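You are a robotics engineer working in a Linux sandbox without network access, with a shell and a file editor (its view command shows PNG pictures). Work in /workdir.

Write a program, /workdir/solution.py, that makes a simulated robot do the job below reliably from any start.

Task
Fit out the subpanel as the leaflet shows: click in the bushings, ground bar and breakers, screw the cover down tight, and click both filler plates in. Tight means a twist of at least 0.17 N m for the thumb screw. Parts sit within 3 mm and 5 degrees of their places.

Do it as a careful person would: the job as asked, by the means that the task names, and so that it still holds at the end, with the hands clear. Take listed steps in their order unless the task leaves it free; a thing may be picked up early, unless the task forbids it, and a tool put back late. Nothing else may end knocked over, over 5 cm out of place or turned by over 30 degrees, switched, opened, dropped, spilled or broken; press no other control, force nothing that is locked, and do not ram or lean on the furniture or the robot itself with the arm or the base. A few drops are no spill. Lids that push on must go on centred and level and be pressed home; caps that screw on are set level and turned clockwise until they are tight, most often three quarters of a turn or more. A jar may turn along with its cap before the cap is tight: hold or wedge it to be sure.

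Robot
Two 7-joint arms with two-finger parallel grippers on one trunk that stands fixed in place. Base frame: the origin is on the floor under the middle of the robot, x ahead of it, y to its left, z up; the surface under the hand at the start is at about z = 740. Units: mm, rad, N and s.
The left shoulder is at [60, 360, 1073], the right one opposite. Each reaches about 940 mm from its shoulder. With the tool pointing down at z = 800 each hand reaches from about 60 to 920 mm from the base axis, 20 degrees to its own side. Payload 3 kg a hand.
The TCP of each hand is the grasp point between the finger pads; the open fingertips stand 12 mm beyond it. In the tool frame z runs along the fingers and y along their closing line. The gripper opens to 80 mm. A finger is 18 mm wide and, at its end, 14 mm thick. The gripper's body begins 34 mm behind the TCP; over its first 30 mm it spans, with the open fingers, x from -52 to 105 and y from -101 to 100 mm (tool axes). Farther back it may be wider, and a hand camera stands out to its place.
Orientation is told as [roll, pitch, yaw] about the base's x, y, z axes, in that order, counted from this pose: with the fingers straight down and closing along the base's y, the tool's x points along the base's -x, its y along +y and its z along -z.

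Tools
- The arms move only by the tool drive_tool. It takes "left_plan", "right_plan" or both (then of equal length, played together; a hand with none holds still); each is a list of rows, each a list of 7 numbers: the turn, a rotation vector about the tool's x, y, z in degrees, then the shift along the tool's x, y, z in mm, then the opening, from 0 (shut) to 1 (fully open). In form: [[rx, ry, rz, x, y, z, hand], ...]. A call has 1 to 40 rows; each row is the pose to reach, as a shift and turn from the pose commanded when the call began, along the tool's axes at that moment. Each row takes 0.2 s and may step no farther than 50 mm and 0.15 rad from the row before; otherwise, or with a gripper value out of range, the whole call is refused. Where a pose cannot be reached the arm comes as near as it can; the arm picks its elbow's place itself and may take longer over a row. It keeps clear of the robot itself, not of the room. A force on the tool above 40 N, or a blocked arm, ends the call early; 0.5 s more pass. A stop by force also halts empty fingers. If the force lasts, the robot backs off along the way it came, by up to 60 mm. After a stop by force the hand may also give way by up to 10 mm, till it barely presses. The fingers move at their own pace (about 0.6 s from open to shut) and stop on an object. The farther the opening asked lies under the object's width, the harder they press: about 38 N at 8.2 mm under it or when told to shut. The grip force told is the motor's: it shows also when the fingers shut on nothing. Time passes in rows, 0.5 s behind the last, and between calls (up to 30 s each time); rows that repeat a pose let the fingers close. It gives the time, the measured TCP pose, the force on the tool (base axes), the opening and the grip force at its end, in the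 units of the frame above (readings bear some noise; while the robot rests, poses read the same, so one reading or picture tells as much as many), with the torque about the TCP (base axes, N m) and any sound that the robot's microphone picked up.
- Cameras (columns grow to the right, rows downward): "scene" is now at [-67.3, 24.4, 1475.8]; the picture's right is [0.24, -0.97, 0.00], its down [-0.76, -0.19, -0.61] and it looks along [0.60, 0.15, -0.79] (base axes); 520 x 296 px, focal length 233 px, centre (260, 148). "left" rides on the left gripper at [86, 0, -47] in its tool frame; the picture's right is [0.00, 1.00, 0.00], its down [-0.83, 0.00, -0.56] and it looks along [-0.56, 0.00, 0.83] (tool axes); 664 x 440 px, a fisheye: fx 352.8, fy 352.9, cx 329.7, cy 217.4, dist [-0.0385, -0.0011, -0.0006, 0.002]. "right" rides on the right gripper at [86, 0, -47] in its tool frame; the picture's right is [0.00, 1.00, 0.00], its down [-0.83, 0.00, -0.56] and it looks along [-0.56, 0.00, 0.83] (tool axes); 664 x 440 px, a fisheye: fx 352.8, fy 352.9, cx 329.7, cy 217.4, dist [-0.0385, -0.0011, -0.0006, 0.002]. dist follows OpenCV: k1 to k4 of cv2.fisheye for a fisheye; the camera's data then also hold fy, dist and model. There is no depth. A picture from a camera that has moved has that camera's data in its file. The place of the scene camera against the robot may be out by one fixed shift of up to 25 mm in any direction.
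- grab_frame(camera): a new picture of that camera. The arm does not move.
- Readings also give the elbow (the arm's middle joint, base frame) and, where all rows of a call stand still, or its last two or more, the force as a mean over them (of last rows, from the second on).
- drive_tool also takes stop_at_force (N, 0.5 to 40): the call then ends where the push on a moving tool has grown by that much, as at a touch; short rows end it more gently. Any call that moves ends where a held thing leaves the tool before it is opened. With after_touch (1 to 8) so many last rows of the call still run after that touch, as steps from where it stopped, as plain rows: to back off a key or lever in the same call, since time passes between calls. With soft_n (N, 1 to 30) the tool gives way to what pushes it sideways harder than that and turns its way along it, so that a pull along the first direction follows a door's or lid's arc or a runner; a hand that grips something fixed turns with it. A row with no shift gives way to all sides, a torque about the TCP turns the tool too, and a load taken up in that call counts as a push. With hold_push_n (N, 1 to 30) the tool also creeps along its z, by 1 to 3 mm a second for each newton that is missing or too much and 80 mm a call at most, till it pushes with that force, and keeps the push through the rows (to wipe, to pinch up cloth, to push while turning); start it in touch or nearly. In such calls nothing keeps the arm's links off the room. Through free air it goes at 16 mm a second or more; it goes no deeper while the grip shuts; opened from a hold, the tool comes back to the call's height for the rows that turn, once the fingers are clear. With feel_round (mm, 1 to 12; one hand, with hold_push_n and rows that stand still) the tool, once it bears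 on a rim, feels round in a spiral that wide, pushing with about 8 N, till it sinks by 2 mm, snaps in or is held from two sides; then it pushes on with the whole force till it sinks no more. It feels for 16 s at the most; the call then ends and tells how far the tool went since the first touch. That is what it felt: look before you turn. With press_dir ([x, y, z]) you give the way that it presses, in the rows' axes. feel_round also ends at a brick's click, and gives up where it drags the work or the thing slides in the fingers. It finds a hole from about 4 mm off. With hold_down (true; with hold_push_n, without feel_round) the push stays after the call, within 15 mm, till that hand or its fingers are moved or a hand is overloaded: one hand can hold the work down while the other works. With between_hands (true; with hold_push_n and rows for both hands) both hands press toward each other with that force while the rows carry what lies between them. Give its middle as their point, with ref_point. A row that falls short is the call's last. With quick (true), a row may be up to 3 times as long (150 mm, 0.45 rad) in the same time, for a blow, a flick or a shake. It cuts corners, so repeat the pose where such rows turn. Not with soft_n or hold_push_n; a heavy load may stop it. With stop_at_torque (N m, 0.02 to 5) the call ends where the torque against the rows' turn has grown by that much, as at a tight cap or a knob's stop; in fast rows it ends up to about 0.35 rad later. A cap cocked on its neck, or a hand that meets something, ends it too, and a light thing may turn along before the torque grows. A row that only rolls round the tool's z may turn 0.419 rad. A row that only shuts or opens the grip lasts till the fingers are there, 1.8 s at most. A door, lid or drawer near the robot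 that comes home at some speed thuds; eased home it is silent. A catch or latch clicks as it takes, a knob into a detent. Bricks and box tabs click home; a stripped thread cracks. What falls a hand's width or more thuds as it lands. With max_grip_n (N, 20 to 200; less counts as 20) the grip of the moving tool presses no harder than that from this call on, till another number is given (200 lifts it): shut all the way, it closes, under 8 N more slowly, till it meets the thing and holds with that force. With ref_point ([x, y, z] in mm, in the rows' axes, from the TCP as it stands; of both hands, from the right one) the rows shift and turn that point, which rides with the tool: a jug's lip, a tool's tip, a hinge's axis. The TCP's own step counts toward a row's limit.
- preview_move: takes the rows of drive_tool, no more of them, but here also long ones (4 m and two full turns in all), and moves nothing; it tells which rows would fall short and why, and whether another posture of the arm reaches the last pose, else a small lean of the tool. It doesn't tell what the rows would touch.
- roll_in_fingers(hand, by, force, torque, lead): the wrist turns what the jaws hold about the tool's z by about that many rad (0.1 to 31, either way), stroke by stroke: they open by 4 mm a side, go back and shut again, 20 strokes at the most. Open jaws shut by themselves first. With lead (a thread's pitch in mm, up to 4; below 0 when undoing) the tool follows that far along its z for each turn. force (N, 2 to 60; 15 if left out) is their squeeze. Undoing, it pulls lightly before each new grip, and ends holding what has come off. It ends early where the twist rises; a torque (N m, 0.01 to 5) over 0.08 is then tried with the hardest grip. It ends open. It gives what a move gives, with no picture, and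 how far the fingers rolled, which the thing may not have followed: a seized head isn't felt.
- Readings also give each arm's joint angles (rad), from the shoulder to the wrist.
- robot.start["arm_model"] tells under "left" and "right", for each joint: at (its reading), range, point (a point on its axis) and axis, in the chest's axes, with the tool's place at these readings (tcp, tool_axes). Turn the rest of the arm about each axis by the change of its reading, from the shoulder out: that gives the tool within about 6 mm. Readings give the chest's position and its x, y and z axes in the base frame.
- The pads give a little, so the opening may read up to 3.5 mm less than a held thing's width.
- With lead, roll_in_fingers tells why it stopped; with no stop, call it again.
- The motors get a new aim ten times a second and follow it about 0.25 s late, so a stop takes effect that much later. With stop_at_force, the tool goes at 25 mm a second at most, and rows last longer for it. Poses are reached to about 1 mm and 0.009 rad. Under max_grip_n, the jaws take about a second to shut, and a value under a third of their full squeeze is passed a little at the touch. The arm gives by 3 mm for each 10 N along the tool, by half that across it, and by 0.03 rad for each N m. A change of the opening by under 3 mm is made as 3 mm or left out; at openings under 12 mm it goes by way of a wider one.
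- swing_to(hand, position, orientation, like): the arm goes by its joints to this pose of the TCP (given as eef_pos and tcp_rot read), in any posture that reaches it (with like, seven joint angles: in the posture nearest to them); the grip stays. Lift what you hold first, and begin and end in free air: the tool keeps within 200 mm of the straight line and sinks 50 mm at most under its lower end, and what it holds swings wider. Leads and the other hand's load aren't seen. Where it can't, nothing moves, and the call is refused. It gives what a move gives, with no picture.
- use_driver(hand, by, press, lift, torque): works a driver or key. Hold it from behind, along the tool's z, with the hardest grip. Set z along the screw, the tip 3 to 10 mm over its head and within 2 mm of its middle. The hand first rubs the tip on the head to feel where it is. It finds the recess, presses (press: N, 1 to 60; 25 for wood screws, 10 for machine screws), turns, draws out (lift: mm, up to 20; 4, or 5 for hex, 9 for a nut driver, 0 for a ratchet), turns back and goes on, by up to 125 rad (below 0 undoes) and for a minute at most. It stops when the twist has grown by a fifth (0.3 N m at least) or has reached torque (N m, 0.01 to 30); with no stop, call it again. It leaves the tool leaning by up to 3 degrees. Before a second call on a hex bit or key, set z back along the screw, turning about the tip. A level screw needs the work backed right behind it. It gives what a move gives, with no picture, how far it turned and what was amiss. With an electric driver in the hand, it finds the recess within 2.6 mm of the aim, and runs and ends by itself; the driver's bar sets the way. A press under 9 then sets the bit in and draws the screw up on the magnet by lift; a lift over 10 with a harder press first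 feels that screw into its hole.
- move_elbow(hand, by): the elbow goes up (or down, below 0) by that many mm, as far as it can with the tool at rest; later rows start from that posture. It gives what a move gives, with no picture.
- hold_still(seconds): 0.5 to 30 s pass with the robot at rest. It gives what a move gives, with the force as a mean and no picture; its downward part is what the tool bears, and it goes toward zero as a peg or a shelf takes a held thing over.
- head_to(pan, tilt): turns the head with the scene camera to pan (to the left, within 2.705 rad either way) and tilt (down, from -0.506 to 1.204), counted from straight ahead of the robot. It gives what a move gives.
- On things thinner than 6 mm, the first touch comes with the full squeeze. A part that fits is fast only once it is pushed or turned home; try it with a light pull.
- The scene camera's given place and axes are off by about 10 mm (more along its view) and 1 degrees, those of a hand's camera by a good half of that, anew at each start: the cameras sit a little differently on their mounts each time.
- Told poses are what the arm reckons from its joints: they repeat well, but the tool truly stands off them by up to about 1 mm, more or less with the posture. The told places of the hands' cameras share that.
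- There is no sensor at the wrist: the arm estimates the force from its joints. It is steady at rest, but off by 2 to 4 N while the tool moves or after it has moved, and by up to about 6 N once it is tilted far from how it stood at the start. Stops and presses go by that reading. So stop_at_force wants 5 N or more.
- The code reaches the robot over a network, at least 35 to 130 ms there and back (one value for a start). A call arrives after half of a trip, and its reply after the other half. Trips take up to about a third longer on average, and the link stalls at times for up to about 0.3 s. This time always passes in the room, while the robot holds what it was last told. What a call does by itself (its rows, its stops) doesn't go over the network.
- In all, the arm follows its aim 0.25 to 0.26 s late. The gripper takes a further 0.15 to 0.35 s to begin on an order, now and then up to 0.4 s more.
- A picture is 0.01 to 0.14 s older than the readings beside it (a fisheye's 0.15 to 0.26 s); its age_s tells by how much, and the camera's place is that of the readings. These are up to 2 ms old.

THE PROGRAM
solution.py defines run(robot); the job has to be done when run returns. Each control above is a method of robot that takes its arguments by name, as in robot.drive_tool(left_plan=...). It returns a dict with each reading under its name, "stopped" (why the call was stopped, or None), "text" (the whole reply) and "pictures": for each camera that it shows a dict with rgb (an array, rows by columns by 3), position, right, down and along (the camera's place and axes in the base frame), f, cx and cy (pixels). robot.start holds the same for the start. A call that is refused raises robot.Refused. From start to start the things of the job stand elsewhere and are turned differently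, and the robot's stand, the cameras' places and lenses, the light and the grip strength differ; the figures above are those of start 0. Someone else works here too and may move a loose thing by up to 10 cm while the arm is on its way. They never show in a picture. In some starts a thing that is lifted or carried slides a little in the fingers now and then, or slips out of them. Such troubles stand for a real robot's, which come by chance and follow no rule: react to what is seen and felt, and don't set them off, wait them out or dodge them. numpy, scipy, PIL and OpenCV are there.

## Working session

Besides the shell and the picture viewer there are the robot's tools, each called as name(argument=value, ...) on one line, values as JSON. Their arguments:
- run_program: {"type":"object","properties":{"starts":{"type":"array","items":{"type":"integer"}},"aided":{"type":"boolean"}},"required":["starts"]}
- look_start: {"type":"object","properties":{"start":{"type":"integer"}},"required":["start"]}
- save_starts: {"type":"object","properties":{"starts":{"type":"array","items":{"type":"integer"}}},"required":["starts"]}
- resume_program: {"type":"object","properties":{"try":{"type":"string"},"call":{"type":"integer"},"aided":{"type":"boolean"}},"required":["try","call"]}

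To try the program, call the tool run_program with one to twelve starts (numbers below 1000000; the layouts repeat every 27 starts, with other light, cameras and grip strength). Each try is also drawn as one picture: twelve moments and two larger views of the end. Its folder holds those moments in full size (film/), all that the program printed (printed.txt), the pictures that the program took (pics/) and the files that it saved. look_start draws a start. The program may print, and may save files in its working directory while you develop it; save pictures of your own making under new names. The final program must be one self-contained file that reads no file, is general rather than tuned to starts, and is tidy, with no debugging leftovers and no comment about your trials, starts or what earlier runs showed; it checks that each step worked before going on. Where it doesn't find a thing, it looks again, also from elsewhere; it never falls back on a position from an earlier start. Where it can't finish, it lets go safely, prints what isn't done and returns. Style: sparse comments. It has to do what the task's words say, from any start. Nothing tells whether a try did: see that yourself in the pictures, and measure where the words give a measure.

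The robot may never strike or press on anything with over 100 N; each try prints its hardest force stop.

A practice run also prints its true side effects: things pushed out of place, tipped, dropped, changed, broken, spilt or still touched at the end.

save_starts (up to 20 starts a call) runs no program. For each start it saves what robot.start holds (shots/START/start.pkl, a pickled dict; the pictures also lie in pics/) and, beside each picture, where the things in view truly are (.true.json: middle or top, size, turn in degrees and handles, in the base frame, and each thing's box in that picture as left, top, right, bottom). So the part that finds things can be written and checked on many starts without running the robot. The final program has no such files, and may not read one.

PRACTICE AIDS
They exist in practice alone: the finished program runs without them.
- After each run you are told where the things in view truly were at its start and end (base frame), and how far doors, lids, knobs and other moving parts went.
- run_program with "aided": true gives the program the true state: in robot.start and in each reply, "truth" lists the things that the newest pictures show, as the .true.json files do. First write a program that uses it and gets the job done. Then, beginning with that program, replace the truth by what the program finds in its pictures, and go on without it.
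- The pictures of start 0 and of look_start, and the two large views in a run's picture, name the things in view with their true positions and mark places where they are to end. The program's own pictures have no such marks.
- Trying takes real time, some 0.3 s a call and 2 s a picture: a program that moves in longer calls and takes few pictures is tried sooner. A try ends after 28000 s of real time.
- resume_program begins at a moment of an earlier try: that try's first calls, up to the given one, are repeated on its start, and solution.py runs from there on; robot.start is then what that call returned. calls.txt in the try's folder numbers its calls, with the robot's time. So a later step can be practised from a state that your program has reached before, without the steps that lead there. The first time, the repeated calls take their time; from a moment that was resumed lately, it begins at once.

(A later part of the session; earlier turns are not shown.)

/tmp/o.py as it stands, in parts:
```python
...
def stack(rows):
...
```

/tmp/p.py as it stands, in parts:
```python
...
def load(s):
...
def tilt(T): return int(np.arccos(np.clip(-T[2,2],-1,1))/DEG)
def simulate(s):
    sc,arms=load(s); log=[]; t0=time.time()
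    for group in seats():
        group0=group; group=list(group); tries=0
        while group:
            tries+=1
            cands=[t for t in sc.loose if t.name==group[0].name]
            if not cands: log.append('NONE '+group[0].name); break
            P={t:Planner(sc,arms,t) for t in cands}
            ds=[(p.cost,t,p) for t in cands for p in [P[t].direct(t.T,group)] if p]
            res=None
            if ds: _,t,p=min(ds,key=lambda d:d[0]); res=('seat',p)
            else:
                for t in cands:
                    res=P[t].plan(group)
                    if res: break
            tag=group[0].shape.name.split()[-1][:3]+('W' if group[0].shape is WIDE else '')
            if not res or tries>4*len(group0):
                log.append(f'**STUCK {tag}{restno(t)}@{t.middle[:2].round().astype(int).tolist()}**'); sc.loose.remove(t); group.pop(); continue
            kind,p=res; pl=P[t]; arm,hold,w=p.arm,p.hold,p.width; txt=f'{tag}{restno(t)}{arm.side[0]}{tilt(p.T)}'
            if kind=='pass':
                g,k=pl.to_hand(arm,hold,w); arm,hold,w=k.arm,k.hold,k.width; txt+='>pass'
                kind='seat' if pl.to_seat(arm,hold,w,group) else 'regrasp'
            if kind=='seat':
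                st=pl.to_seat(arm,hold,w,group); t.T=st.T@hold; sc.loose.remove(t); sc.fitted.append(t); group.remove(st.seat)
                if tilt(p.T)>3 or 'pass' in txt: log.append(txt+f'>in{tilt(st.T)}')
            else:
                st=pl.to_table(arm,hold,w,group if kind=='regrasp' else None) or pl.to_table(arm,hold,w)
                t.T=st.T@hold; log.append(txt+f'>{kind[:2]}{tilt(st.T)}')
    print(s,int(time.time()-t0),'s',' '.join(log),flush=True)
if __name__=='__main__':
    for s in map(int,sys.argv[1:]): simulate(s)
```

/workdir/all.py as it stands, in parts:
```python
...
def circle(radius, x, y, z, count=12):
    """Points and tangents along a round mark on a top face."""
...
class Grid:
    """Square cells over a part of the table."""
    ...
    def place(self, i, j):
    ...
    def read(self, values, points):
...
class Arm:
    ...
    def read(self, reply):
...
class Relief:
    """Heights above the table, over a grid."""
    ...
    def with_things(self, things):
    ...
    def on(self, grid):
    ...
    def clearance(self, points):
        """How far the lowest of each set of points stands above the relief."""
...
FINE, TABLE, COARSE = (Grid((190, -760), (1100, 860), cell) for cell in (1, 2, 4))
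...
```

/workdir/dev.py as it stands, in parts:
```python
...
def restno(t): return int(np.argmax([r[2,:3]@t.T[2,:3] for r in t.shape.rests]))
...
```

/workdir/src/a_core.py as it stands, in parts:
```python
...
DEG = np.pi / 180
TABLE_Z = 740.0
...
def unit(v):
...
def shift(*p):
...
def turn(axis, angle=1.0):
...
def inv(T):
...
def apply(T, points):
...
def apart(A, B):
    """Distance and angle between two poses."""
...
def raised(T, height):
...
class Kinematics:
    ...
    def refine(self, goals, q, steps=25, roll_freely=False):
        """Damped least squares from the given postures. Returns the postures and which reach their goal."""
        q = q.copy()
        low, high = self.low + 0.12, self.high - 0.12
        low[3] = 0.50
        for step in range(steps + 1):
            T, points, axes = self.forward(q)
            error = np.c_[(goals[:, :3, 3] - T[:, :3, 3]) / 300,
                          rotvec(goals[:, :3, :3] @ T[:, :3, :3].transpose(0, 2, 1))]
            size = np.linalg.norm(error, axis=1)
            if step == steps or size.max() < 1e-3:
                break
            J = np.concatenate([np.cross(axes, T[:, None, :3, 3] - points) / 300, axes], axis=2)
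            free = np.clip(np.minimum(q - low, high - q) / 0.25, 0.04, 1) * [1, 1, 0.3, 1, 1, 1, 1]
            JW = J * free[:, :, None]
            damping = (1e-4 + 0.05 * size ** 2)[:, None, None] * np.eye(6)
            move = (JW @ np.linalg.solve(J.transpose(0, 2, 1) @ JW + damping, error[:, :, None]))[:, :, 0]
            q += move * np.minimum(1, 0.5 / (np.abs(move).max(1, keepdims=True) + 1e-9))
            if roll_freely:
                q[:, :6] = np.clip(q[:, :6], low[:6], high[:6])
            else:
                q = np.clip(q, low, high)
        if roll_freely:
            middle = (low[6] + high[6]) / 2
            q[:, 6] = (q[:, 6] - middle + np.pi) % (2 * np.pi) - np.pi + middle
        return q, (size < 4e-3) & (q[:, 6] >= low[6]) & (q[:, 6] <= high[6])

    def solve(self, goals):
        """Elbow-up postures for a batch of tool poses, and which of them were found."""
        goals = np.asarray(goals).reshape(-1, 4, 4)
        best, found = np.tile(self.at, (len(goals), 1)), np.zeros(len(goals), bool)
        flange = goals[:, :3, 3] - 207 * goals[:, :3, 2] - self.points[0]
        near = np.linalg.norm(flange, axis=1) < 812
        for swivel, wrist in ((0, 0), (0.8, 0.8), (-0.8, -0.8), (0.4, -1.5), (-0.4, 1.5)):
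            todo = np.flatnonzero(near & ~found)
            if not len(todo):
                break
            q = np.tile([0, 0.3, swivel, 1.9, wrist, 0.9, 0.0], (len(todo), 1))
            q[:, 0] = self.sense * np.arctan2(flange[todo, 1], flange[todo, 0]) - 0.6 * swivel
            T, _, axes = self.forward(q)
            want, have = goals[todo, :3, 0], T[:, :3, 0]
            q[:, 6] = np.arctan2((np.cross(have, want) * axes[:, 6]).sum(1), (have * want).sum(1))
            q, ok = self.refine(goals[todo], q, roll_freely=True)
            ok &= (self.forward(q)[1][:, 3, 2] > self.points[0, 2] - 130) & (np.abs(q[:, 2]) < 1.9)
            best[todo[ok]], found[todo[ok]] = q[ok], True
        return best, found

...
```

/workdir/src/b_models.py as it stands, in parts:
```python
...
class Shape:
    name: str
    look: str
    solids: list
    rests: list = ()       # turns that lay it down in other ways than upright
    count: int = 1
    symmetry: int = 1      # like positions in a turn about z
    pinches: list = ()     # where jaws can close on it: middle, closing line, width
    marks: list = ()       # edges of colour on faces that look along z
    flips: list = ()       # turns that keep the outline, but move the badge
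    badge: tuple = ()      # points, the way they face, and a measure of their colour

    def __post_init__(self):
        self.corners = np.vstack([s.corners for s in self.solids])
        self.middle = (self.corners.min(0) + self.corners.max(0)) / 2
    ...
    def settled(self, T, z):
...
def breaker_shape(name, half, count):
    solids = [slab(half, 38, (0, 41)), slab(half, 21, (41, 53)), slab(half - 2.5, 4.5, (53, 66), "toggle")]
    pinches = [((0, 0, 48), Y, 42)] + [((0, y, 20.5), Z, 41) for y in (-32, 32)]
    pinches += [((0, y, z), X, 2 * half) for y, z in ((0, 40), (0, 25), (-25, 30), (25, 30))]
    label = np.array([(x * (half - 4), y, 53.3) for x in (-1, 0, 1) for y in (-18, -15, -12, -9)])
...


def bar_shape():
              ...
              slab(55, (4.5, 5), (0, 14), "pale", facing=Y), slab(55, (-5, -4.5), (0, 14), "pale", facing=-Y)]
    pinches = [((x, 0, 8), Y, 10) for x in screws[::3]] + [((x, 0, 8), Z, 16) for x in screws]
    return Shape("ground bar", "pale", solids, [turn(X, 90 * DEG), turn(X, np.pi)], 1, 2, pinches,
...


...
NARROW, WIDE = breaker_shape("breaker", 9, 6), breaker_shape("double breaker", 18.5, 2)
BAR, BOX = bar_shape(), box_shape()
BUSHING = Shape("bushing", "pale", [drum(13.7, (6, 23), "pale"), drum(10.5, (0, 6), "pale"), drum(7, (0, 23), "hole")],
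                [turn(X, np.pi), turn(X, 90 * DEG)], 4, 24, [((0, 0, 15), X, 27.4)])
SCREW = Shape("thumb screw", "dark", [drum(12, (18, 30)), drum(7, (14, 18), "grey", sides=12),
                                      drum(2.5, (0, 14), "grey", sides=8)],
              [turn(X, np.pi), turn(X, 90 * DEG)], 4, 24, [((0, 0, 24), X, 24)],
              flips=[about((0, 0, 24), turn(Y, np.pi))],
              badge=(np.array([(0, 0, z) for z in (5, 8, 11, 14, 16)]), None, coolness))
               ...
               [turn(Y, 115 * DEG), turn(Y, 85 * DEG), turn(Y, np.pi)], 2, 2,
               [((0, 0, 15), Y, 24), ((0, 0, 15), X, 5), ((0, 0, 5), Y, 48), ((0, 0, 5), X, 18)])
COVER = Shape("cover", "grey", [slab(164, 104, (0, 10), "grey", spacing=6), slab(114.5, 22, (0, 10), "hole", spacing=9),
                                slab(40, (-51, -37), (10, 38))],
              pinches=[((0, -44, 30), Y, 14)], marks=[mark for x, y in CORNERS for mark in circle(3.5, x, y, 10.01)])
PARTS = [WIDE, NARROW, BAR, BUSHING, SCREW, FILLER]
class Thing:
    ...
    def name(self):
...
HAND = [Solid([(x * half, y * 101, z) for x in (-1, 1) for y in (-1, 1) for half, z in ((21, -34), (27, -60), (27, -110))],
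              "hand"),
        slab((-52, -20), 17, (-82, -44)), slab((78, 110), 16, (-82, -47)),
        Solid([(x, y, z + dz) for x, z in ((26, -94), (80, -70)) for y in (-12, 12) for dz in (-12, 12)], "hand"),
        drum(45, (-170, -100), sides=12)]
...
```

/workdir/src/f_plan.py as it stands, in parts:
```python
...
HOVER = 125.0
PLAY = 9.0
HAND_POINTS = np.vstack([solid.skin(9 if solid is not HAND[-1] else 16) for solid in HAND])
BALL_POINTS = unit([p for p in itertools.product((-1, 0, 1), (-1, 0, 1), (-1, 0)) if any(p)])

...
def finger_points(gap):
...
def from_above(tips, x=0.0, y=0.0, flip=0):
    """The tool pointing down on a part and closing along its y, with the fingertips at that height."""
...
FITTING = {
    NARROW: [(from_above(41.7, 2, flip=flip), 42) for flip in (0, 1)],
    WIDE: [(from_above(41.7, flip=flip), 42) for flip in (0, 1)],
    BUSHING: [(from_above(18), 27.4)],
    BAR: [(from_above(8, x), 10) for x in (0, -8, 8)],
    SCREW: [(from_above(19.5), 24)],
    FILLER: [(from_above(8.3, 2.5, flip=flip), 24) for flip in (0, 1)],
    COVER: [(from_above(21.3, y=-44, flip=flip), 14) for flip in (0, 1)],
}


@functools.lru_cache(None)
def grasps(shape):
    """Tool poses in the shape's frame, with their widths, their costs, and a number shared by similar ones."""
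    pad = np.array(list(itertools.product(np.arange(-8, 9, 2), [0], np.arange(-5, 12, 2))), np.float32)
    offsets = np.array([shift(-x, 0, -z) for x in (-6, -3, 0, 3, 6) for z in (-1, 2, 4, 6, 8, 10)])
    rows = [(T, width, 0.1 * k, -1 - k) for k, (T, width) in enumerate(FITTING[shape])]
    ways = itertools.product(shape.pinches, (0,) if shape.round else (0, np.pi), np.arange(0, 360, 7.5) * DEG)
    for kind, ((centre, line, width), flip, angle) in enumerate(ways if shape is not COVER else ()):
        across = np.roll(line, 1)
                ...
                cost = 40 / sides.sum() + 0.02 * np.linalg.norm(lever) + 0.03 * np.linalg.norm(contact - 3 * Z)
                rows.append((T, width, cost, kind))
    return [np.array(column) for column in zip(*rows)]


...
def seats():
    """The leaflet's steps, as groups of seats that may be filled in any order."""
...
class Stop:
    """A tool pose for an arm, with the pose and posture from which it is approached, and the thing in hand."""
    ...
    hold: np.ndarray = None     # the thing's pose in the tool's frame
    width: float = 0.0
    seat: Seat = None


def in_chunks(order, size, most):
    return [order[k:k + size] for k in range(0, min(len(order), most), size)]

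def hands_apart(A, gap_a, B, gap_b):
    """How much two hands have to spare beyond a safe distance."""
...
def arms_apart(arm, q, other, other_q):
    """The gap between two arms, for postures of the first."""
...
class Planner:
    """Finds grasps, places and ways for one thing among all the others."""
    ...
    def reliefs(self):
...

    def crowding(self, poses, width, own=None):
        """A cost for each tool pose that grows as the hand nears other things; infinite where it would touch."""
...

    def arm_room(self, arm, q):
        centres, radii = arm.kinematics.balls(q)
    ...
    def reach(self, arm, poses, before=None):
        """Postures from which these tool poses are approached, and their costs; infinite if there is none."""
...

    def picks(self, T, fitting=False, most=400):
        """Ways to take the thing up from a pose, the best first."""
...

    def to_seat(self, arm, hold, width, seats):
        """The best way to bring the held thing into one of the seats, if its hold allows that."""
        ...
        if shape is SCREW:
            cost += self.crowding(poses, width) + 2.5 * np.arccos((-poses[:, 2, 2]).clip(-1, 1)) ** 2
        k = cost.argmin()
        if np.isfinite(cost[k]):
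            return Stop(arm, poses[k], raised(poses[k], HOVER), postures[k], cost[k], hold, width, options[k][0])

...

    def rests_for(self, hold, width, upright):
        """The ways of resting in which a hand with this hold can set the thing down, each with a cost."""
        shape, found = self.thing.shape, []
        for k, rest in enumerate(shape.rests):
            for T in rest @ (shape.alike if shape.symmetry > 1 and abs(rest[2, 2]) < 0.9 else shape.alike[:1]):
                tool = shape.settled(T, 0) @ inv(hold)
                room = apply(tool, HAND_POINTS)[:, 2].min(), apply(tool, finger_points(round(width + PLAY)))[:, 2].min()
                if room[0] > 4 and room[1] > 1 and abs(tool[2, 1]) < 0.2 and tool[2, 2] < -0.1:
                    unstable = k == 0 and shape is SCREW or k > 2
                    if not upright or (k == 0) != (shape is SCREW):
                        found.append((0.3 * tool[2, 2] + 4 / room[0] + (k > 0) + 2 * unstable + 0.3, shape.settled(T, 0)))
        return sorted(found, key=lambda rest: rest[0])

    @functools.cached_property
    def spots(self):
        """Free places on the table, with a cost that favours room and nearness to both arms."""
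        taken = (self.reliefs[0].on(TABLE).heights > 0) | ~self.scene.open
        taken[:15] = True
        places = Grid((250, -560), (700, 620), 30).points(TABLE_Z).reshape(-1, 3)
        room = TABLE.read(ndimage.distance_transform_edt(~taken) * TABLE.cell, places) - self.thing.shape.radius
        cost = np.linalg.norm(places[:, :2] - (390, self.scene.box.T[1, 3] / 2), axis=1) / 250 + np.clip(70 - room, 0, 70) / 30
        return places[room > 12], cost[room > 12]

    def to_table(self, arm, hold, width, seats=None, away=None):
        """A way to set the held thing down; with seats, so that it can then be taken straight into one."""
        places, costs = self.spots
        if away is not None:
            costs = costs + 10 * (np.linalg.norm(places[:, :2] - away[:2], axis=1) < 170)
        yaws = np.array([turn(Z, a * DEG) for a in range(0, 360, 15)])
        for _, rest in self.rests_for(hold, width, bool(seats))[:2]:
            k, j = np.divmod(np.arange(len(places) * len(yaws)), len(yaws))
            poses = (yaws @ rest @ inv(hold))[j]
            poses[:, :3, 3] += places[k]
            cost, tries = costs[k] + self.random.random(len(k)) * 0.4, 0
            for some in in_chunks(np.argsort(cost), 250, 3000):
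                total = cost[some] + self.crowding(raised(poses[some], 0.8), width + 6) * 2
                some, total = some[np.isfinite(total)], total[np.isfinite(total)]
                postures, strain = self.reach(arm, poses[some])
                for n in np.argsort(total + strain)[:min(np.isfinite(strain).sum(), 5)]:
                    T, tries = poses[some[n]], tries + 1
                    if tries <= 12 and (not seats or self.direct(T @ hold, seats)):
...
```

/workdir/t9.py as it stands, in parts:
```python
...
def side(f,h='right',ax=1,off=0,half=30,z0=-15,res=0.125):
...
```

View /tmp/a.png

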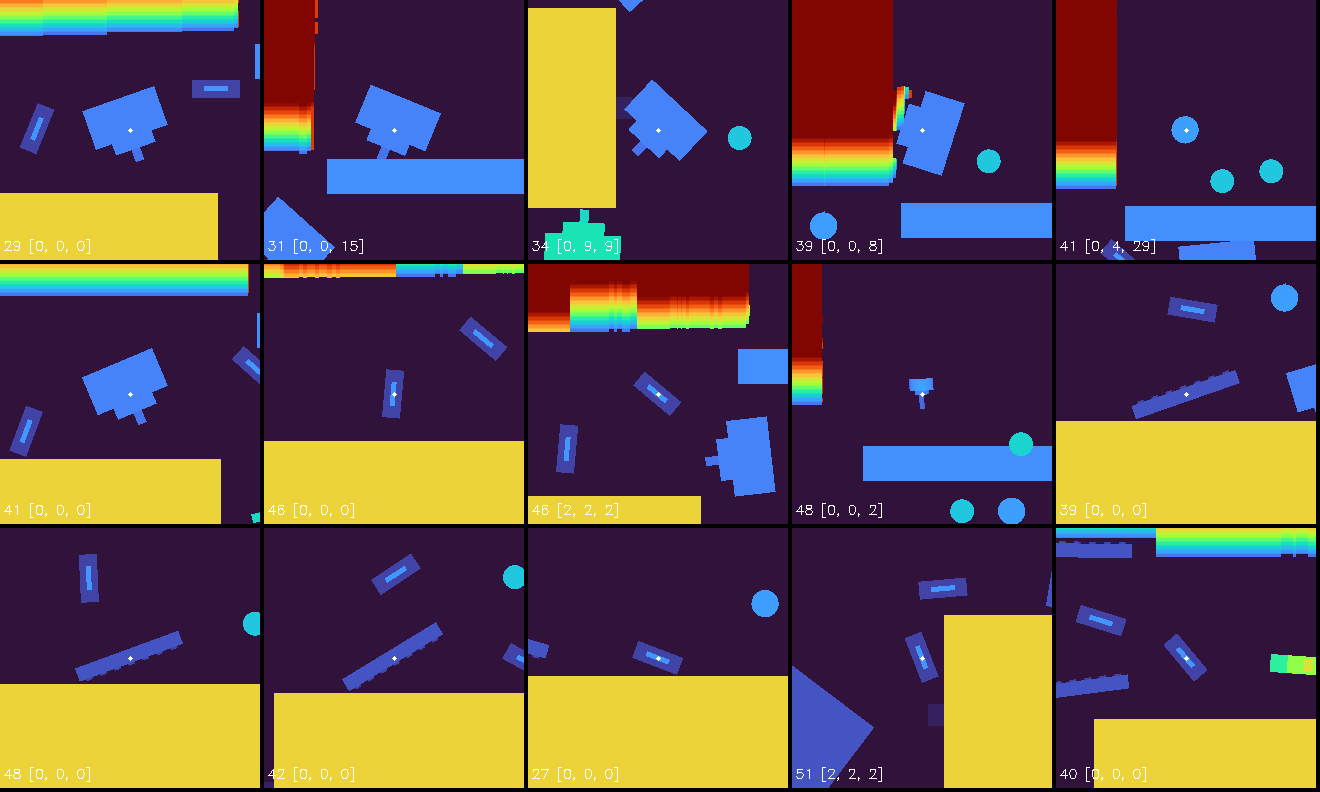

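```bash
cd /workdir; export OMP_NUM_THREADS=1 OPENBLAS_NUM_THREADS=1; cp -r src old/src_v2; python - <<'E'
import re
p='src/b_models.py'; s=open(p).read()
s=s.replace("pinches: list = ()     # where jaws can close on it: middle, closing line, width","pinches: list = ()     # where jaws can close on it: middle, closing line, width, degrees it lines up by itself")
s=s.replace("pinches = [((0, 0, 48), Y, 42)] + [((0, y, 20.5), Z, 41) for y in (-32, 32)]","pinches = [((0, 0, 48), Y, 42, 15)] + [((0, y, 20.5), Z, 41, 20) for y in (-32, 32)]")
s=s.replace("pinches += [((0, y, z), X, 2 * half) for","pinches += [((0, y, z), X, 2 * half, 35) for")
s=s.replace("pinches = [((x, 0, 8), Y, 10) for x in screws[::3]] + [((x, 0, 8), Z, 16) for x in screws]","pinches = [((x, 0, 8), line, width, 45) for x in screws for line, width in ((Y, 10), (Z, 16))]")
s=s.replace("[((0, 0, 15), X, 27.4)])","[((0, 0, 15), X, 27.4, 25)])").replace("[((0, 0, 24), X, 24)],","[((0, 0, 24), X, 24, 25)],")
s=s.replace("[((0, 0, 15), Y, 24), ((0, 0, 15), X, 5), ((0, 0, 5), Y, 48), ((0, 0, 5), X, 18)])","[((0, 0, 15), Y, 24, 10), ((0, 0, 15), X, 5, 50), ((0, 0, 5), Y, 48, 18), ((0, 0, 5), X, 18, 40)])")
s=s.replace("              pinches=[((0, -44, 30), Y, 14)], marks=","              marks=")
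open(p,'w').write(s)

p='src/f_plan.py'; s=open(p).read()
s=s.replace('''    """Tool poses in the shape's frame, with their widths, their costs, and a number shared by similar ones."""''','''    """Tool poses in the shape's frame, with their widths, the skew that they bear, their costs, and a number
    shared by similar ones."""''')
s=s.replace("rows = [(T, width, 0.1 * k, -1 - k) for","rows = [(T, width, 0, 0.1 * k, -1 - k) for")
s=s.replace("for kind, ((centre, line, width), flip, angle) in enumerate(ways if shape is not COVER else ()):","for kind, ((centre, line, width, slack), flip, angle) in enumerate(ways):")
s=s.replace("rows.append((T, width, cost, kind))","rows.append((T, width, slack * DEG, cost, kind))")
s=s.replace('''    COVER: [(from_above(21.3, y=-44, flip=flip), 14) for flip in (0, 1)],
}
''','''    COVER: [(from_above(21.3, y=-44, flip=flip), 14) for flip in (0, 1)],
}
# The grasps by which a second hand may take a part over.
TAKING = {**FITTING, COVER: [], SCREW: [(from_above(17), 24)], BUSHING: [(from_above(12), 27.4)],
          BAR: [(from_above(4, x), 10) for x in (-15, 15, -30, 30, -42, 42)]}
''')
s=s.replace('''    width: float = 0.0
    seat: Seat = None''','''    width: float = 0.0
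    opening: float = 0.0        # of the fingers, when clear of the thing
    seat: Seat = None''')
a=s.index("    def crowding("); b=s.index("    def arm_room(")
s=s[:a]+'''    def crowding(self, poses, opening, own=None):
        """A cost for each tool pose that grows as the hand nears other things; infinite where it would touch."""
        tight, safe, roomy = self.reliefs
        cost, left = np.full(len(poses), np.inf), np.arange(len(poses))
        fingers = finger_points(round(opening))
        checks = [(safe, HAND_CORNERS, 3), (tight, fingers[::7], 1.8), (safe, HAND_POINTS[::9], 3),
                  (tight, fingers, 1.8), (safe, HAND_POINTS, 3)]
        if own:
            checks[2:2] = [(own, finger_points(round(opening - 6.5)), 0.2), (own, fingers, 0.2), (own, HAND_POINTS, 3)]
        for relief, points, least in checks:
            left = left[relief.clearance(apply(poses[left], points)) > least]
        cost[left] = (np.clip(3 - roomy.clearance(apply(poses[left], fingers[::2])), 0, 4) * 0.1
                      + np.clip(12 - roomy.clearance(apply(poses[left], HAND_POINTS[::2])), 0, 12) * 0.06)
        return cost

'''+s[b:]
s=s.replace("BALL_POINTS = unit(","HAND_CORNERS = np.vstack([solid.corners for solid in HAND[:3]])\nBALL_POINTS = unit(")
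a=s.index("    def picks("); b=s.index("    def to_seat(")
s=s[:a]+'''    def picks(self, T, fitting=False, skewed=False):
        """Ways to take the thing up from a pose, the best first. A skewed hand turns the thing as it closes."""
        shape = self.thing.shape
        local, widths, slacks, costs, kinds = grasps(shape)
        turns, index = np.divmod(np.arange(shape.symmetry * len(local)), len(local))
        poses = T @ shape.alike[turns] @ local[index]
        good = (poses[:, 2, 2] < -0.15) & (np.abs(poses[:, 2, 1]) < (0.45 if not shape.round or abs(T[2, 2]) > 0.9 else 0.1))
        good &= (kinds[index] < 0) | (not fitting or shape is SCREW)
        good = np.flatnonzero(good)
        if skewed and len(good):
            good = self.random.choice(good, 60000)
        turns, index, poses = turns[good], index[good], poses[good]
        cost, openings = costs[index] + awkwardness(poses), widths[index] + PLAY
        if skewed:
            yaw, lean = self.random.uniform(-1, 1, (2, len(poses))) * [slacks[index], np.minimum(slacks[index], 0.35)]
            skews = Rotation.from_rotvec(yaw[:, None] * Z) * Rotation.from_rotvec(lean[:, None] * np.cross(poses[:, :3, 1], Z))
            poses[:, :3, :3] = skews.as_matrix() @ poses[:, :3, :3]
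            openings = np.minimum(openings + 8 * np.rint(self.random.uniform(0, 1 + 5 * np.abs(yaw))), 79)
            cost = cost + 1 + np.abs(yaw) + 2 * np.abs(lean)
        middle = apply(T, shape.middle)
        own = Relief(Grid(middle - shape.radius - 10, middle + shape.radius + 10, 0.5)).with_things([Thing(shape, T)])
        near = np.array([arm.kinematics.may_reach(poses) for arm in self.arms])
        cost[~near.any(0)] = np.inf
        for opening in np.unique(openings):
            some = np.flatnonzero(np.isfinite(cost) & (openings == opening))
            cost[some] += self.crowding(poses[some], opening, own)
        picks = []
        for arm, within in zip(self.arms, near):
            order = np.argsort(cost)[:np.isfinite(cost).sum()]
            order = order[within[order]]
            groups = kinds[index[order]] * 100 + turns[order]
            rank = np.array([np.sum(groups[:k] == group) for k, group in enumerate(groups[:4000])], int)
            for chosen in (order[:4000][rank == 0][:300], order[:4000][rank > 0][::-1][:300]):
                postures, strain = self.reach(arm, poses[chosen])
                strain += 0.001 * np.clip(-arm.sign * middle[1], 0, None)
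                picks += [Stop(arm, poses[k], raised(poses[k], HOVER), q, cost[k] + extra, inv(local[index[k]]),
                               widths[index[k]], openings[k])
                          for k, q, extra in zip(chosen, postures, strain) if np.isfinite(extra)]
                if np.isfinite(strain).sum() > 5:
                    break
        return sorted(picks, key=lambda pick: pick.cost)

'''+s[b:]
s=s.replace("cost += self.crowding(poses, width) + 2.5 * np.arccos((-poses[:, 2, 2]).clip(-1, 1)) ** 2","cost += self.crowding(poses, width + PLAY) + 2 * awkwardness(poses)")
s=s.replace("cost[k], hold, width, options[k][0])","cost[k], hold, width, width + PLAY,\n                        options[k][0])")
s=s.replace('''def in_chunks(''','''def awkwardness(poses):
    return 1.2 * np.arccos((-poses[..., 2, 2]).clip(-1, 1)) ** 2


def in_chunks(''')
a=s.index("    def rests_for(")
s=s[:a]+'''    def rests_for(self, hold, width, upright):
        """The ways of resting in which a hand with this hold can set the thing down, each with a cost."""
        shape, found = self.thing.shape, []
        for k, rest in enumerate(shape.rests[:1] if upright else shape.rests):
            for T in rest @ (shape.alike if shape.symmetry > 1 and abs(rest[2, 2]) < 0.9 else shape.alike[:1]):
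                T = shape.settled(T, 0)
                tool = T @ inv(hold)
                if abs(tool[2, 1]) < 0.2 and tool[2, 2] < -0.1:
                    body, tips = (apply(tool, points)[:, 2].min() for points in (HAND_CORNERS, finger_points(round(width))))
                    if body > 4 and tips > -0.5:
                        unsteady = k == 0 and shape is SCREW or k > 2
                        found.append((awkwardness(tool) + 4 / body + (k > 0) + 2 * unsteady, raised(T, max(0, 2 - tips))))
        return sorted(found, key=lambda rest: rest[0])

    @functools.cached_property
    def spots(self):
        """Free places on the table, with a cost that favours room and nearness to both arms."""
        taken = (self.reliefs[0].on(TABLE).heights > 0) | ~self.scene.open
        taken[:15] = True
        places = Grid((250, -560), (700, 620), 30).points(TABLE_Z).reshape(-1, 3)
        room = TABLE.read(ndimage.distance_transform_edt(~taken) * TABLE.cell, places) - self.thing.shape.radius
        cost = np.linalg.norm(places[:, :2] - (390, self.scene.box.T[1, 3] / 2), axis=1) / 250 + np.clip(70 - room, 0, 70) / 30
        return places[room > 12], cost[room > 12]

    def to_table(self, arm, hold, width, upright=False, wanted=None, away=None):
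        """A way to set the held thing down, in a pose that is wanted, or away from a place."""
        places, costs = self.spots
        if away is not None:
            distance = np.linalg.norm(places[:, :2] - away[:2], axis=1)
            costs = 0.5 * costs + 10 * (distance < 190) + (np.abs(places[:, 1] - self.scene.box.T[1, 3] / 2) < 150)
        yaws = np.array([turn(Z, a * DEG) for a in range(0, 360, 15)])
        for _, rest in self.rests_for(hold, width, upright)[:2]:
            k, j = np.divmod(np.arange(len(places) * len(yaws)), len(yaws))
            poses = (yaws @ rest @ inv(hold))[j]
            poses[:, :3, 3] += places[k]
            cost, tries = costs[k] + self.random.random(len(k)) * 0.4, 0
            for some in in_chunks(np.argsort(cost), 250, 3000):
                total = cost[some] + self.crowding(raised(poses[some], 0.8), width + PLAY + 6) * 2
                some, total = some[np.isfinite(total)], total[np.isfinite(total)]
                postures, strain = self.reach(arm, poses[some])
                for n in np.argsort(total + strain)[:min(np.isfinite(strain).sum(), 6)]:
                    T, tries = poses[some[n]], tries + 1
                    if not wanted or wanted(T @ hold):
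                        return Stop(arm, T, raised(T, HOVER), postures[n], total[n] + strain[n], hold, width, width + PLAY + 3)
                if tries > 15:
                    break

    def takes(self, hold, width):
        """Grasps by which the other hand can take the thing over, each with a cost."""
        shape, giver, found = self.thing.shape, inv(hold), []
        for (T, w), S in itertools.product(TAKING[shape], shape.alike[::max(1, shape.symmetry // 12)]):
            if (S @ T)[:3, 2] @ giver[:3, 2] > 0.35:
                continue
            spare = np.inf
            for back, opened in ((0, False), (0, True), (12, True), (30, True), (60, True)):
                off, more = shift(0, 0, -back), opened * (PLAY + 3)
                spare = min(spare, hands_apart(giver, round(width), S @ T @ off, round(w + more)))
                if spare > 0 and opened:
                    spare = min(spare, hands_apart(giver @ off, round(width + more), S @ T, round(w)))
                if spare <= 0:
                    break
            if spare > 0:
                found.append((2 / (1 + spare) + 0.02 * abs(T[0, 3]), S @ T, w))
        return sorted(found, key=lambda take: take[0])

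    def to_hand(self, arm, hold, width):
        """Where both hands meet to pass the thing over: the giver's stop and the taker's."""
        other = next(a for a in self.arms if a is not arm)
        for _, take, taken_width in self.takes(hold, width)[:4]:
            poses = np.tile(np.eye(4), (6000, 1, 1))
            poses[:, :3, :3] = Rotation.random(len(poses), rng=self.random).as_matrix()
            poses = poses @ shift(-self.thing.shape.middle)
            poses[:, :3, 3] += self.random.uniform((380, -100, 930), (520, 100, 1000), (len(poses), 3))
            tools = poses @ inv(hold), poses @ take
            cost = -sum(T[:, :3, 2] @ unit((0.25, -0.7 * a.sign, -0.65)) for T, a in zip(tools, (arm, other)))
            for some in in_chunks(np.argsort(cost), 150, 900):
                back = [T[some] @ shift(0, 0, -110) for T in tools]
                (q, strain), (other_q, other_strain) = (
                    self.reach(a, T[some], B) for a, T, B in zip((arm, other), tools, back))
                total = cost[some] + strain + other_strain
                for n in np.argsort(total)[:np.isfinite(total).sum()]:
                    give, grab = (T[some[n]] for T in tools)
                    there = [a.kinematics.refine(T[None], p[n:n + 1])[0] for a, T, p in ((arm, give, q), (other, grab, other_q))]
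                    room = min(self.wide.clearance(apply(T, HAND_POINTS)) for T in (give, grab))
                    if room > 50 and min(arms_apart(arm, there[0], other, there[1])[0],
                                         arms_apart(other, there[1], arm, there[0])[0]) > 10:
                        return (Stop(arm, give, back[0][n], there[0][0], total[n], hold, width, width + PLAY + 3),
                                Stop(other, grab, back[1][n], other_q[n], total[n], inv(take), taken_width,
                                     taken_width + PLAY + 3))

    def turning(self, picks):
        """The picks after which the thing can be stood upright, the best first."""
        rated = [(pick.cost + rests[0][0], k) for k, pick in enumerate(picks[:400] if self.thing.shape is not SCREW else ())
                 for rests in [self.rests_for(pick.hold, pick.width, True)] if rests]
        return [picks[k] for _, k in sorted(rated)]

    def passing(self, picks):
        """The picks after which the other hand can take the thing over, the best first."""
        if self.thing.shape in (NARROW, WIDE) and abs(self.thing.T[2, 1]) < 0.7 and self.thing.T[2, 2] > -0.7:
            return []
        rated = []
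        for k, pick in enumerate(picks[:60]):
            rated += [(pick.cost + take[0], k) for take in self.takes(pick.hold, pick.width)[:1]]
            if len(rated) >= 8:
                break
        return [picks[k] for _, k in sorted(rated)]

    def onward(self, arm, hold, width, seats, passed=False):
        """What to do next with the held thing, as one stop or as the two stops of a pass."""
        def promising(T):
            picks = self.picks(T)
            return any(pick.T[2, 2] > -0.9 for pick in self.turning(picks)[:3]) or self.passing(picks)

        pick = Stop(arm, None, None, None, 0, hold, width)
        return (self.to_seat(arm, hold, width, seats)
                or self.turning([pick]) and self.to_table(arm, hold, width, True, lambda T: self.direct(T, seats))
                or not passed and self.passing([pick]) and self.to_hand(arm, hold, width)
                or self.to_table(arm, hold, width, wanted=promising) or self.to_table(arm, hold, width))

    def first_pick(self, seats, skewed=False):
        """The pick that takes the thing farthest on its way into a seat, or None."""
        picks = self.picks(self.thing.T, skewed=skewed)
        for pick in self.turning(picks)[:4]:
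            if self.to_table(pick.arm, pick.hold, pick.width, True, lambda T: self.direct(T, seats)):
                return pick
        for pick in self.passing(picks)[:3] if not skewed else ():
            if self.to_hand(pick.arm, pick.hold, pick.width):
                return pick
        return self.moving(picks)

    def moving(self, picks):
        """The best of the picks for just putting the thing elsewhere."""
        rated = [(pick.cost + rests[0][0], k) for k, pick in enumerate(picks[:100])
                 for rests in [self.rests_for(pick.hold, pick.width, False)] if rests]
        return next((picks[k] for _, k in sorted(rated)[:5] if self.to_table(picks[k].arm, picks[k].hold, picks[k].width)), None)

    def blockers(self):
        """The loose things whose removal would let a hand at the thing."""
        def free_without(things):
            planner = Planner(self.scene, self.arms, self.thing, things, self.banned)
            return planner.picks(self.thing.T) or planner.picks(self.thing.T, skewed=True)

        def distance(other):
            return np.linalg.norm(other.middle - self.thing.middle) - other.shape.radius

        near = sorted((t for t in self.scene.loose if t is not self.thing and distance(t) < 140), key=distance)
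        if not near or not free_without(near):
            return []
        for other in near[::-1]:
            if len(near) > 1 and free_without([t for t in near if t is not other]):
                near.remove(other)
        return near


def choose(scene, arms, seats, banned=()):
    """The thing to handle next for these seats, its pick, and the thing that it is to make room for, if any."""
    planners = [Planner(scene, arms, t, banned=banned) for t in scene.loose if t.name == seats[0].name]
    direct = [(pick, p.thing) for p in planners for pick in [p.direct(p.thing.T, seats)] if pick]
    if direct:
        pick, thing = min(direct, key=lambda option: option[0].cost)
        return thing, pick, None
    for skewed in (False, True):
        for planner in planners:
            pick = planner.first_pick(seats, skewed)
            if pick:
                return planner.thing, pick, None
    queue, seen = [(p, p.thing) for p in planners], [p.thing for p in planners]
    for planner, goal in queue:
        for thing in planner.blockers() if len(seen) < 12 else ():
            if thing not in seen:
                other = Planner(scene, arms, thing, banned=banned)
                pick = other.moving(other.picks(thing.T)) or other.moving(other.picks(thing.T, skewed=True))
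                if pick:
                    return thing, pick, goal
                queue.append((other, goal))
                seen.append(thing)
'''
open(p,'w').write(s)

p='src/a_core.py'; s=open(p).read()
s=s.replace('''    def solve(self, goals):''','''    def may_reach(self, goals):
        return np.linalg.norm(goals[:, :3, 3] - 207 * goals[:, :3, 2] - self.points[0], axis=1) < 812

    def solve(self, goals):''')
s=s.replace("        near = np.linalg.norm(flange, axis=1) < 812\n","").replace("np.flatnonzero(near & ~found)","np.flatnonzero(self.may_reach(goals) & ~found)")
s=s.replace("if step == steps or size.max() < 1e-3:","if step == steps or np.all(size < 1e-3):")
open(p,'w').write(s)

p='/tmp/p.py'; s=open(p).read()
a=s.index("def simulate"); b=s.index("if __name__")
s=s[:a]+'''def simulate(s,sc=None,arms=None):
    if sc is None: sc,arms=load(s)
    log=[]; t0=time.time(); n=0
    for group0 in seats():
        group=list(group0); tries=0
        while group:
            tries+=1; res=choose(sc,arms,group)
            if not res or tries>5*len(group0)+2:
                t=[t for t in sc.loose if t.name==group[0].name][0]
                log.append(f'**STUCK {t.name[:12]}{restno(t)}@{t.middle[:2].round().astype(int).tolist()}**'); sc.loose.remove(t); group.pop(); continue
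            t,p,goal=res; pl=Planner(sc,arms,t); arm,hold,w=p.arm,p.hold,p.width; n+=1
            txt=t.shape.name.split()[-1][:3]+('W' if t.shape is WIDE else '')+f'{restno(t)}{arm.side[0]}{tilt(p.T)}'
            e=apart(p.T@hold@np.eye(4),t.T)[1] if not t.shape.round else np.arccos(np.clip((p.T@hold)[:3,2]@t.T[:3,2],-1,1))
            if t.shape.symmetry==2: e=min(e,apart(p.T@hold@t.shape.alike[1],t.T)[1])
            if e>0.01: txt+=f'(skew{int(e/DEG)})'
            st=pl.to_table(arm,hold,w,away=goal.middle) if goal else pl.onward(arm,hold,w,group)
            if isinstance(st,tuple):
                k=st[1]; txt+='>pass'; st=pl.onward(k.arm,k.hold,k.width,group,True)
            if not st: log.append(txt+'**NOWHERE**'); continue
            t.T=st.T@st.hold
            if st.seat:
                sc.loose.remove(t); sc.fitted.append(t); group.remove(st.seat)
                if tilt(p.T)>16 or 'pass' in txt or 'skew' in txt: log.append(txt+f'>in{tilt(st.T)}')
            else:
                t.T=t.shape.settled(t.T,740); log.append(txt+f'>{"AWAY" if goal else restno(t)}:{tilt(st.T)}')
    print(s,int(time.time()-t0),'s',n,'picks',' '.join(log),flush=True)
'''+s[b:]
open(p,'w').write(s)
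E
(python /tmp/p.py 27 29 39 > /tmp/p1.txt 2>&1 &) ; python /tmp/p.py 41 46 48 > /tmp/p2.txt 2>&1; sleep 20; cat /tmp/p1.txt /tmp/p2.txt
```

```text
27 79 s 35 picks bus0r0>0:0 bar2l7>pass>0:0 breW1r0>1:0 breW1l44>0:45 bre2l22>0:67 bre2r22>0:67 bre1r0>1:0 bre1r0>1:0 bre1r0>1:0 bre1r0>1:0 bre1r0>1:0 bre1r0>1:0 bre1r0>1:0 **STUCK blue breaker1@[370, 130]** bre1r22>0:67 bre2r0>2:0 bre2r7>0:82 bre1l15>0:75 scr0l37>in37 **STUCK filler plate0@[709, 252]**
29 39 s 32 picks bus0r7>0:7 **STUCK ground bar1@[748, 173]** breW2r44>0:45 breW2r15>0:75 bre1r7>0:82 bre2l0>2:0 bre2r7>0:82 bre1r22>0:67 bre1r14>0:75 bre2r15(skew2)>2:15 bre2r22>0:67 bre1r7>0:82 scr1r0>pass>in0 pla0r15>0:15 pla0l7>0:7
39 29 s 29 picks **STUCK ground bar2@[717, 10]** breW2r14>0:75 breW2l37>2:37 breW2l44>0:45 bre2r14>0:75 bre2l22>0:67 bre2r0>2:0 bre2l22>0:67 bre1r22>0:67 **STUCK yellow break2@[909, -187]** bre2r22>0:67 pla0l22>0:22 pla0l22>0:22
41 66 s 36 picks bus0r14>0:15 scr0r7>AWAY:7 bus0r37>0:37 bar2r0>pass>0:0 breW2r7>2:7 breW2l22>0:67 breW1l0>1:0 breW1l44>0:45 bre1r14>0:75 bre2l15>2:14 bre2r0>2:0 bre2r22>0:67 bre1r14>0:75 bre1r7>1:7 bre1r7>0:82 bre2r7>0:82 **STUCK blue breaker1@[755, -39]** pla0l22(skew27)>0:22
46 32 s 31 picks bus0r30>0:29 breW2r44>0:45 breW1l45>0:45 bre2r14>0:75 bre2r7>0:82 bre2r14>0:75 bre1l22>0:67 bre2r0>2:0 bre2l22>0:67 bre1r0>1:0 bre1r22>0:67 scr1r0>pass>in0 pla0r15(skew22)>0:14 **STUCK filler plate0@[788, 4]**
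48 32 s 32 picks **STUCK ground bar1@[717, 200]** breW1r44>0:45 breW2l30>0:59 bre1r45>3:45 bre3l52>0:37 bre2l7>0:82 bre2r14>0:75 bre2r22>0:67 bre2r22>0:67 bre1r0>1:0 bre1r22>0:67 scr2r37(skew20)>0:37 scr0l22>in67 pla0l7>0:7 pla0l7>0:7
```

```bash
cd /workdir; export OMP_NUM_THREADS=1 OPENBLAS_NUM_THREADS=1; cat > /tmp/q.py <<'E'
exec(open('/tmp/p.py').read().split("if __name__")[0])
cases=[(29,748,173),(28,783,-58),(31,676,245),(33,767,200),(35,748,203),(36,560,173),(38,771,210),(44,793,246),(45,774,140),(49,755,8),(52,774,237),(42,726,121),(39,717,10),(48,717,200),(30,745,142)]
ims=[]
for s,x,y in cases:
    sc,arms=load(s); t=min(sc.loose,key=lambda t:np.linalg.norm(t.middle[:2]-(x,y))); sc.loose=[u for u in sc.loose if u.shape is not BUSHING]
    t0=time.time(); n=[len(Planner(sc,arms,t,without=w).picks(t.T,skewed=k)) for w in ((),sc.loose) for k in (0,1)]
    H=sc.fixed.on(FINE).with_things(sc.things).heights
    print(s,t.name,restno(t),n,round(time.time()-t0))
    H=np.pad(H,200); i,j=int(x-190+200),int(y+760+200); im=cv2.applyColorMap(np.uint8(np.clip(H[i-130:i+130,j-130:j+130],0,110)*2.3),cv2.COLORMAP_TURBO)[::-1,::-1].copy()
    cv2.putText(im,f'{s} r{restno(t)} {n}',(3,250),0,0.45,(255,255,255)); cv2.circle(im,(130,130),2,(255,255,255),-1); ims.append(im)
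cv2.imwrite('/tmp/a.png',stack([ims[k:k+5] for k in range(0,len(ims),5)]))
E
python /tmp/q.py
```

```text
29 ground bar 1 [0, 0, 0, 0] 9
28 ground bar 2 [0, 0, 0, 0] 1
31 ground bar 2 [0, 5, 0, 5] 1
33 ground bar 1 [0, 5, 0, 5] 1
35 ground bar 2 [0, 1, 0, 1] 1
36 ground bar 1 [0, 0, 0, 0] 1
38 ground bar 2 [0, 1, 0, 1] 1
44 ground bar 1 [0, 8, 0, 8] 1
45 ground bar 2 [0, 0, 0, 0] 1
49 ground bar 1 [0, 0, 0, 0] 1
52 ground bar 1 [0, 0, 0, 0] 1
42 ground bar 1 [0, 0, 0, 0] 1
39 ground bar 2 [0, 0, 0, 0] 1
48 ground bar 1 [0, 0, 0, 0] 1
30 ground bar 1 [22, 4, 22, 4] 1
```

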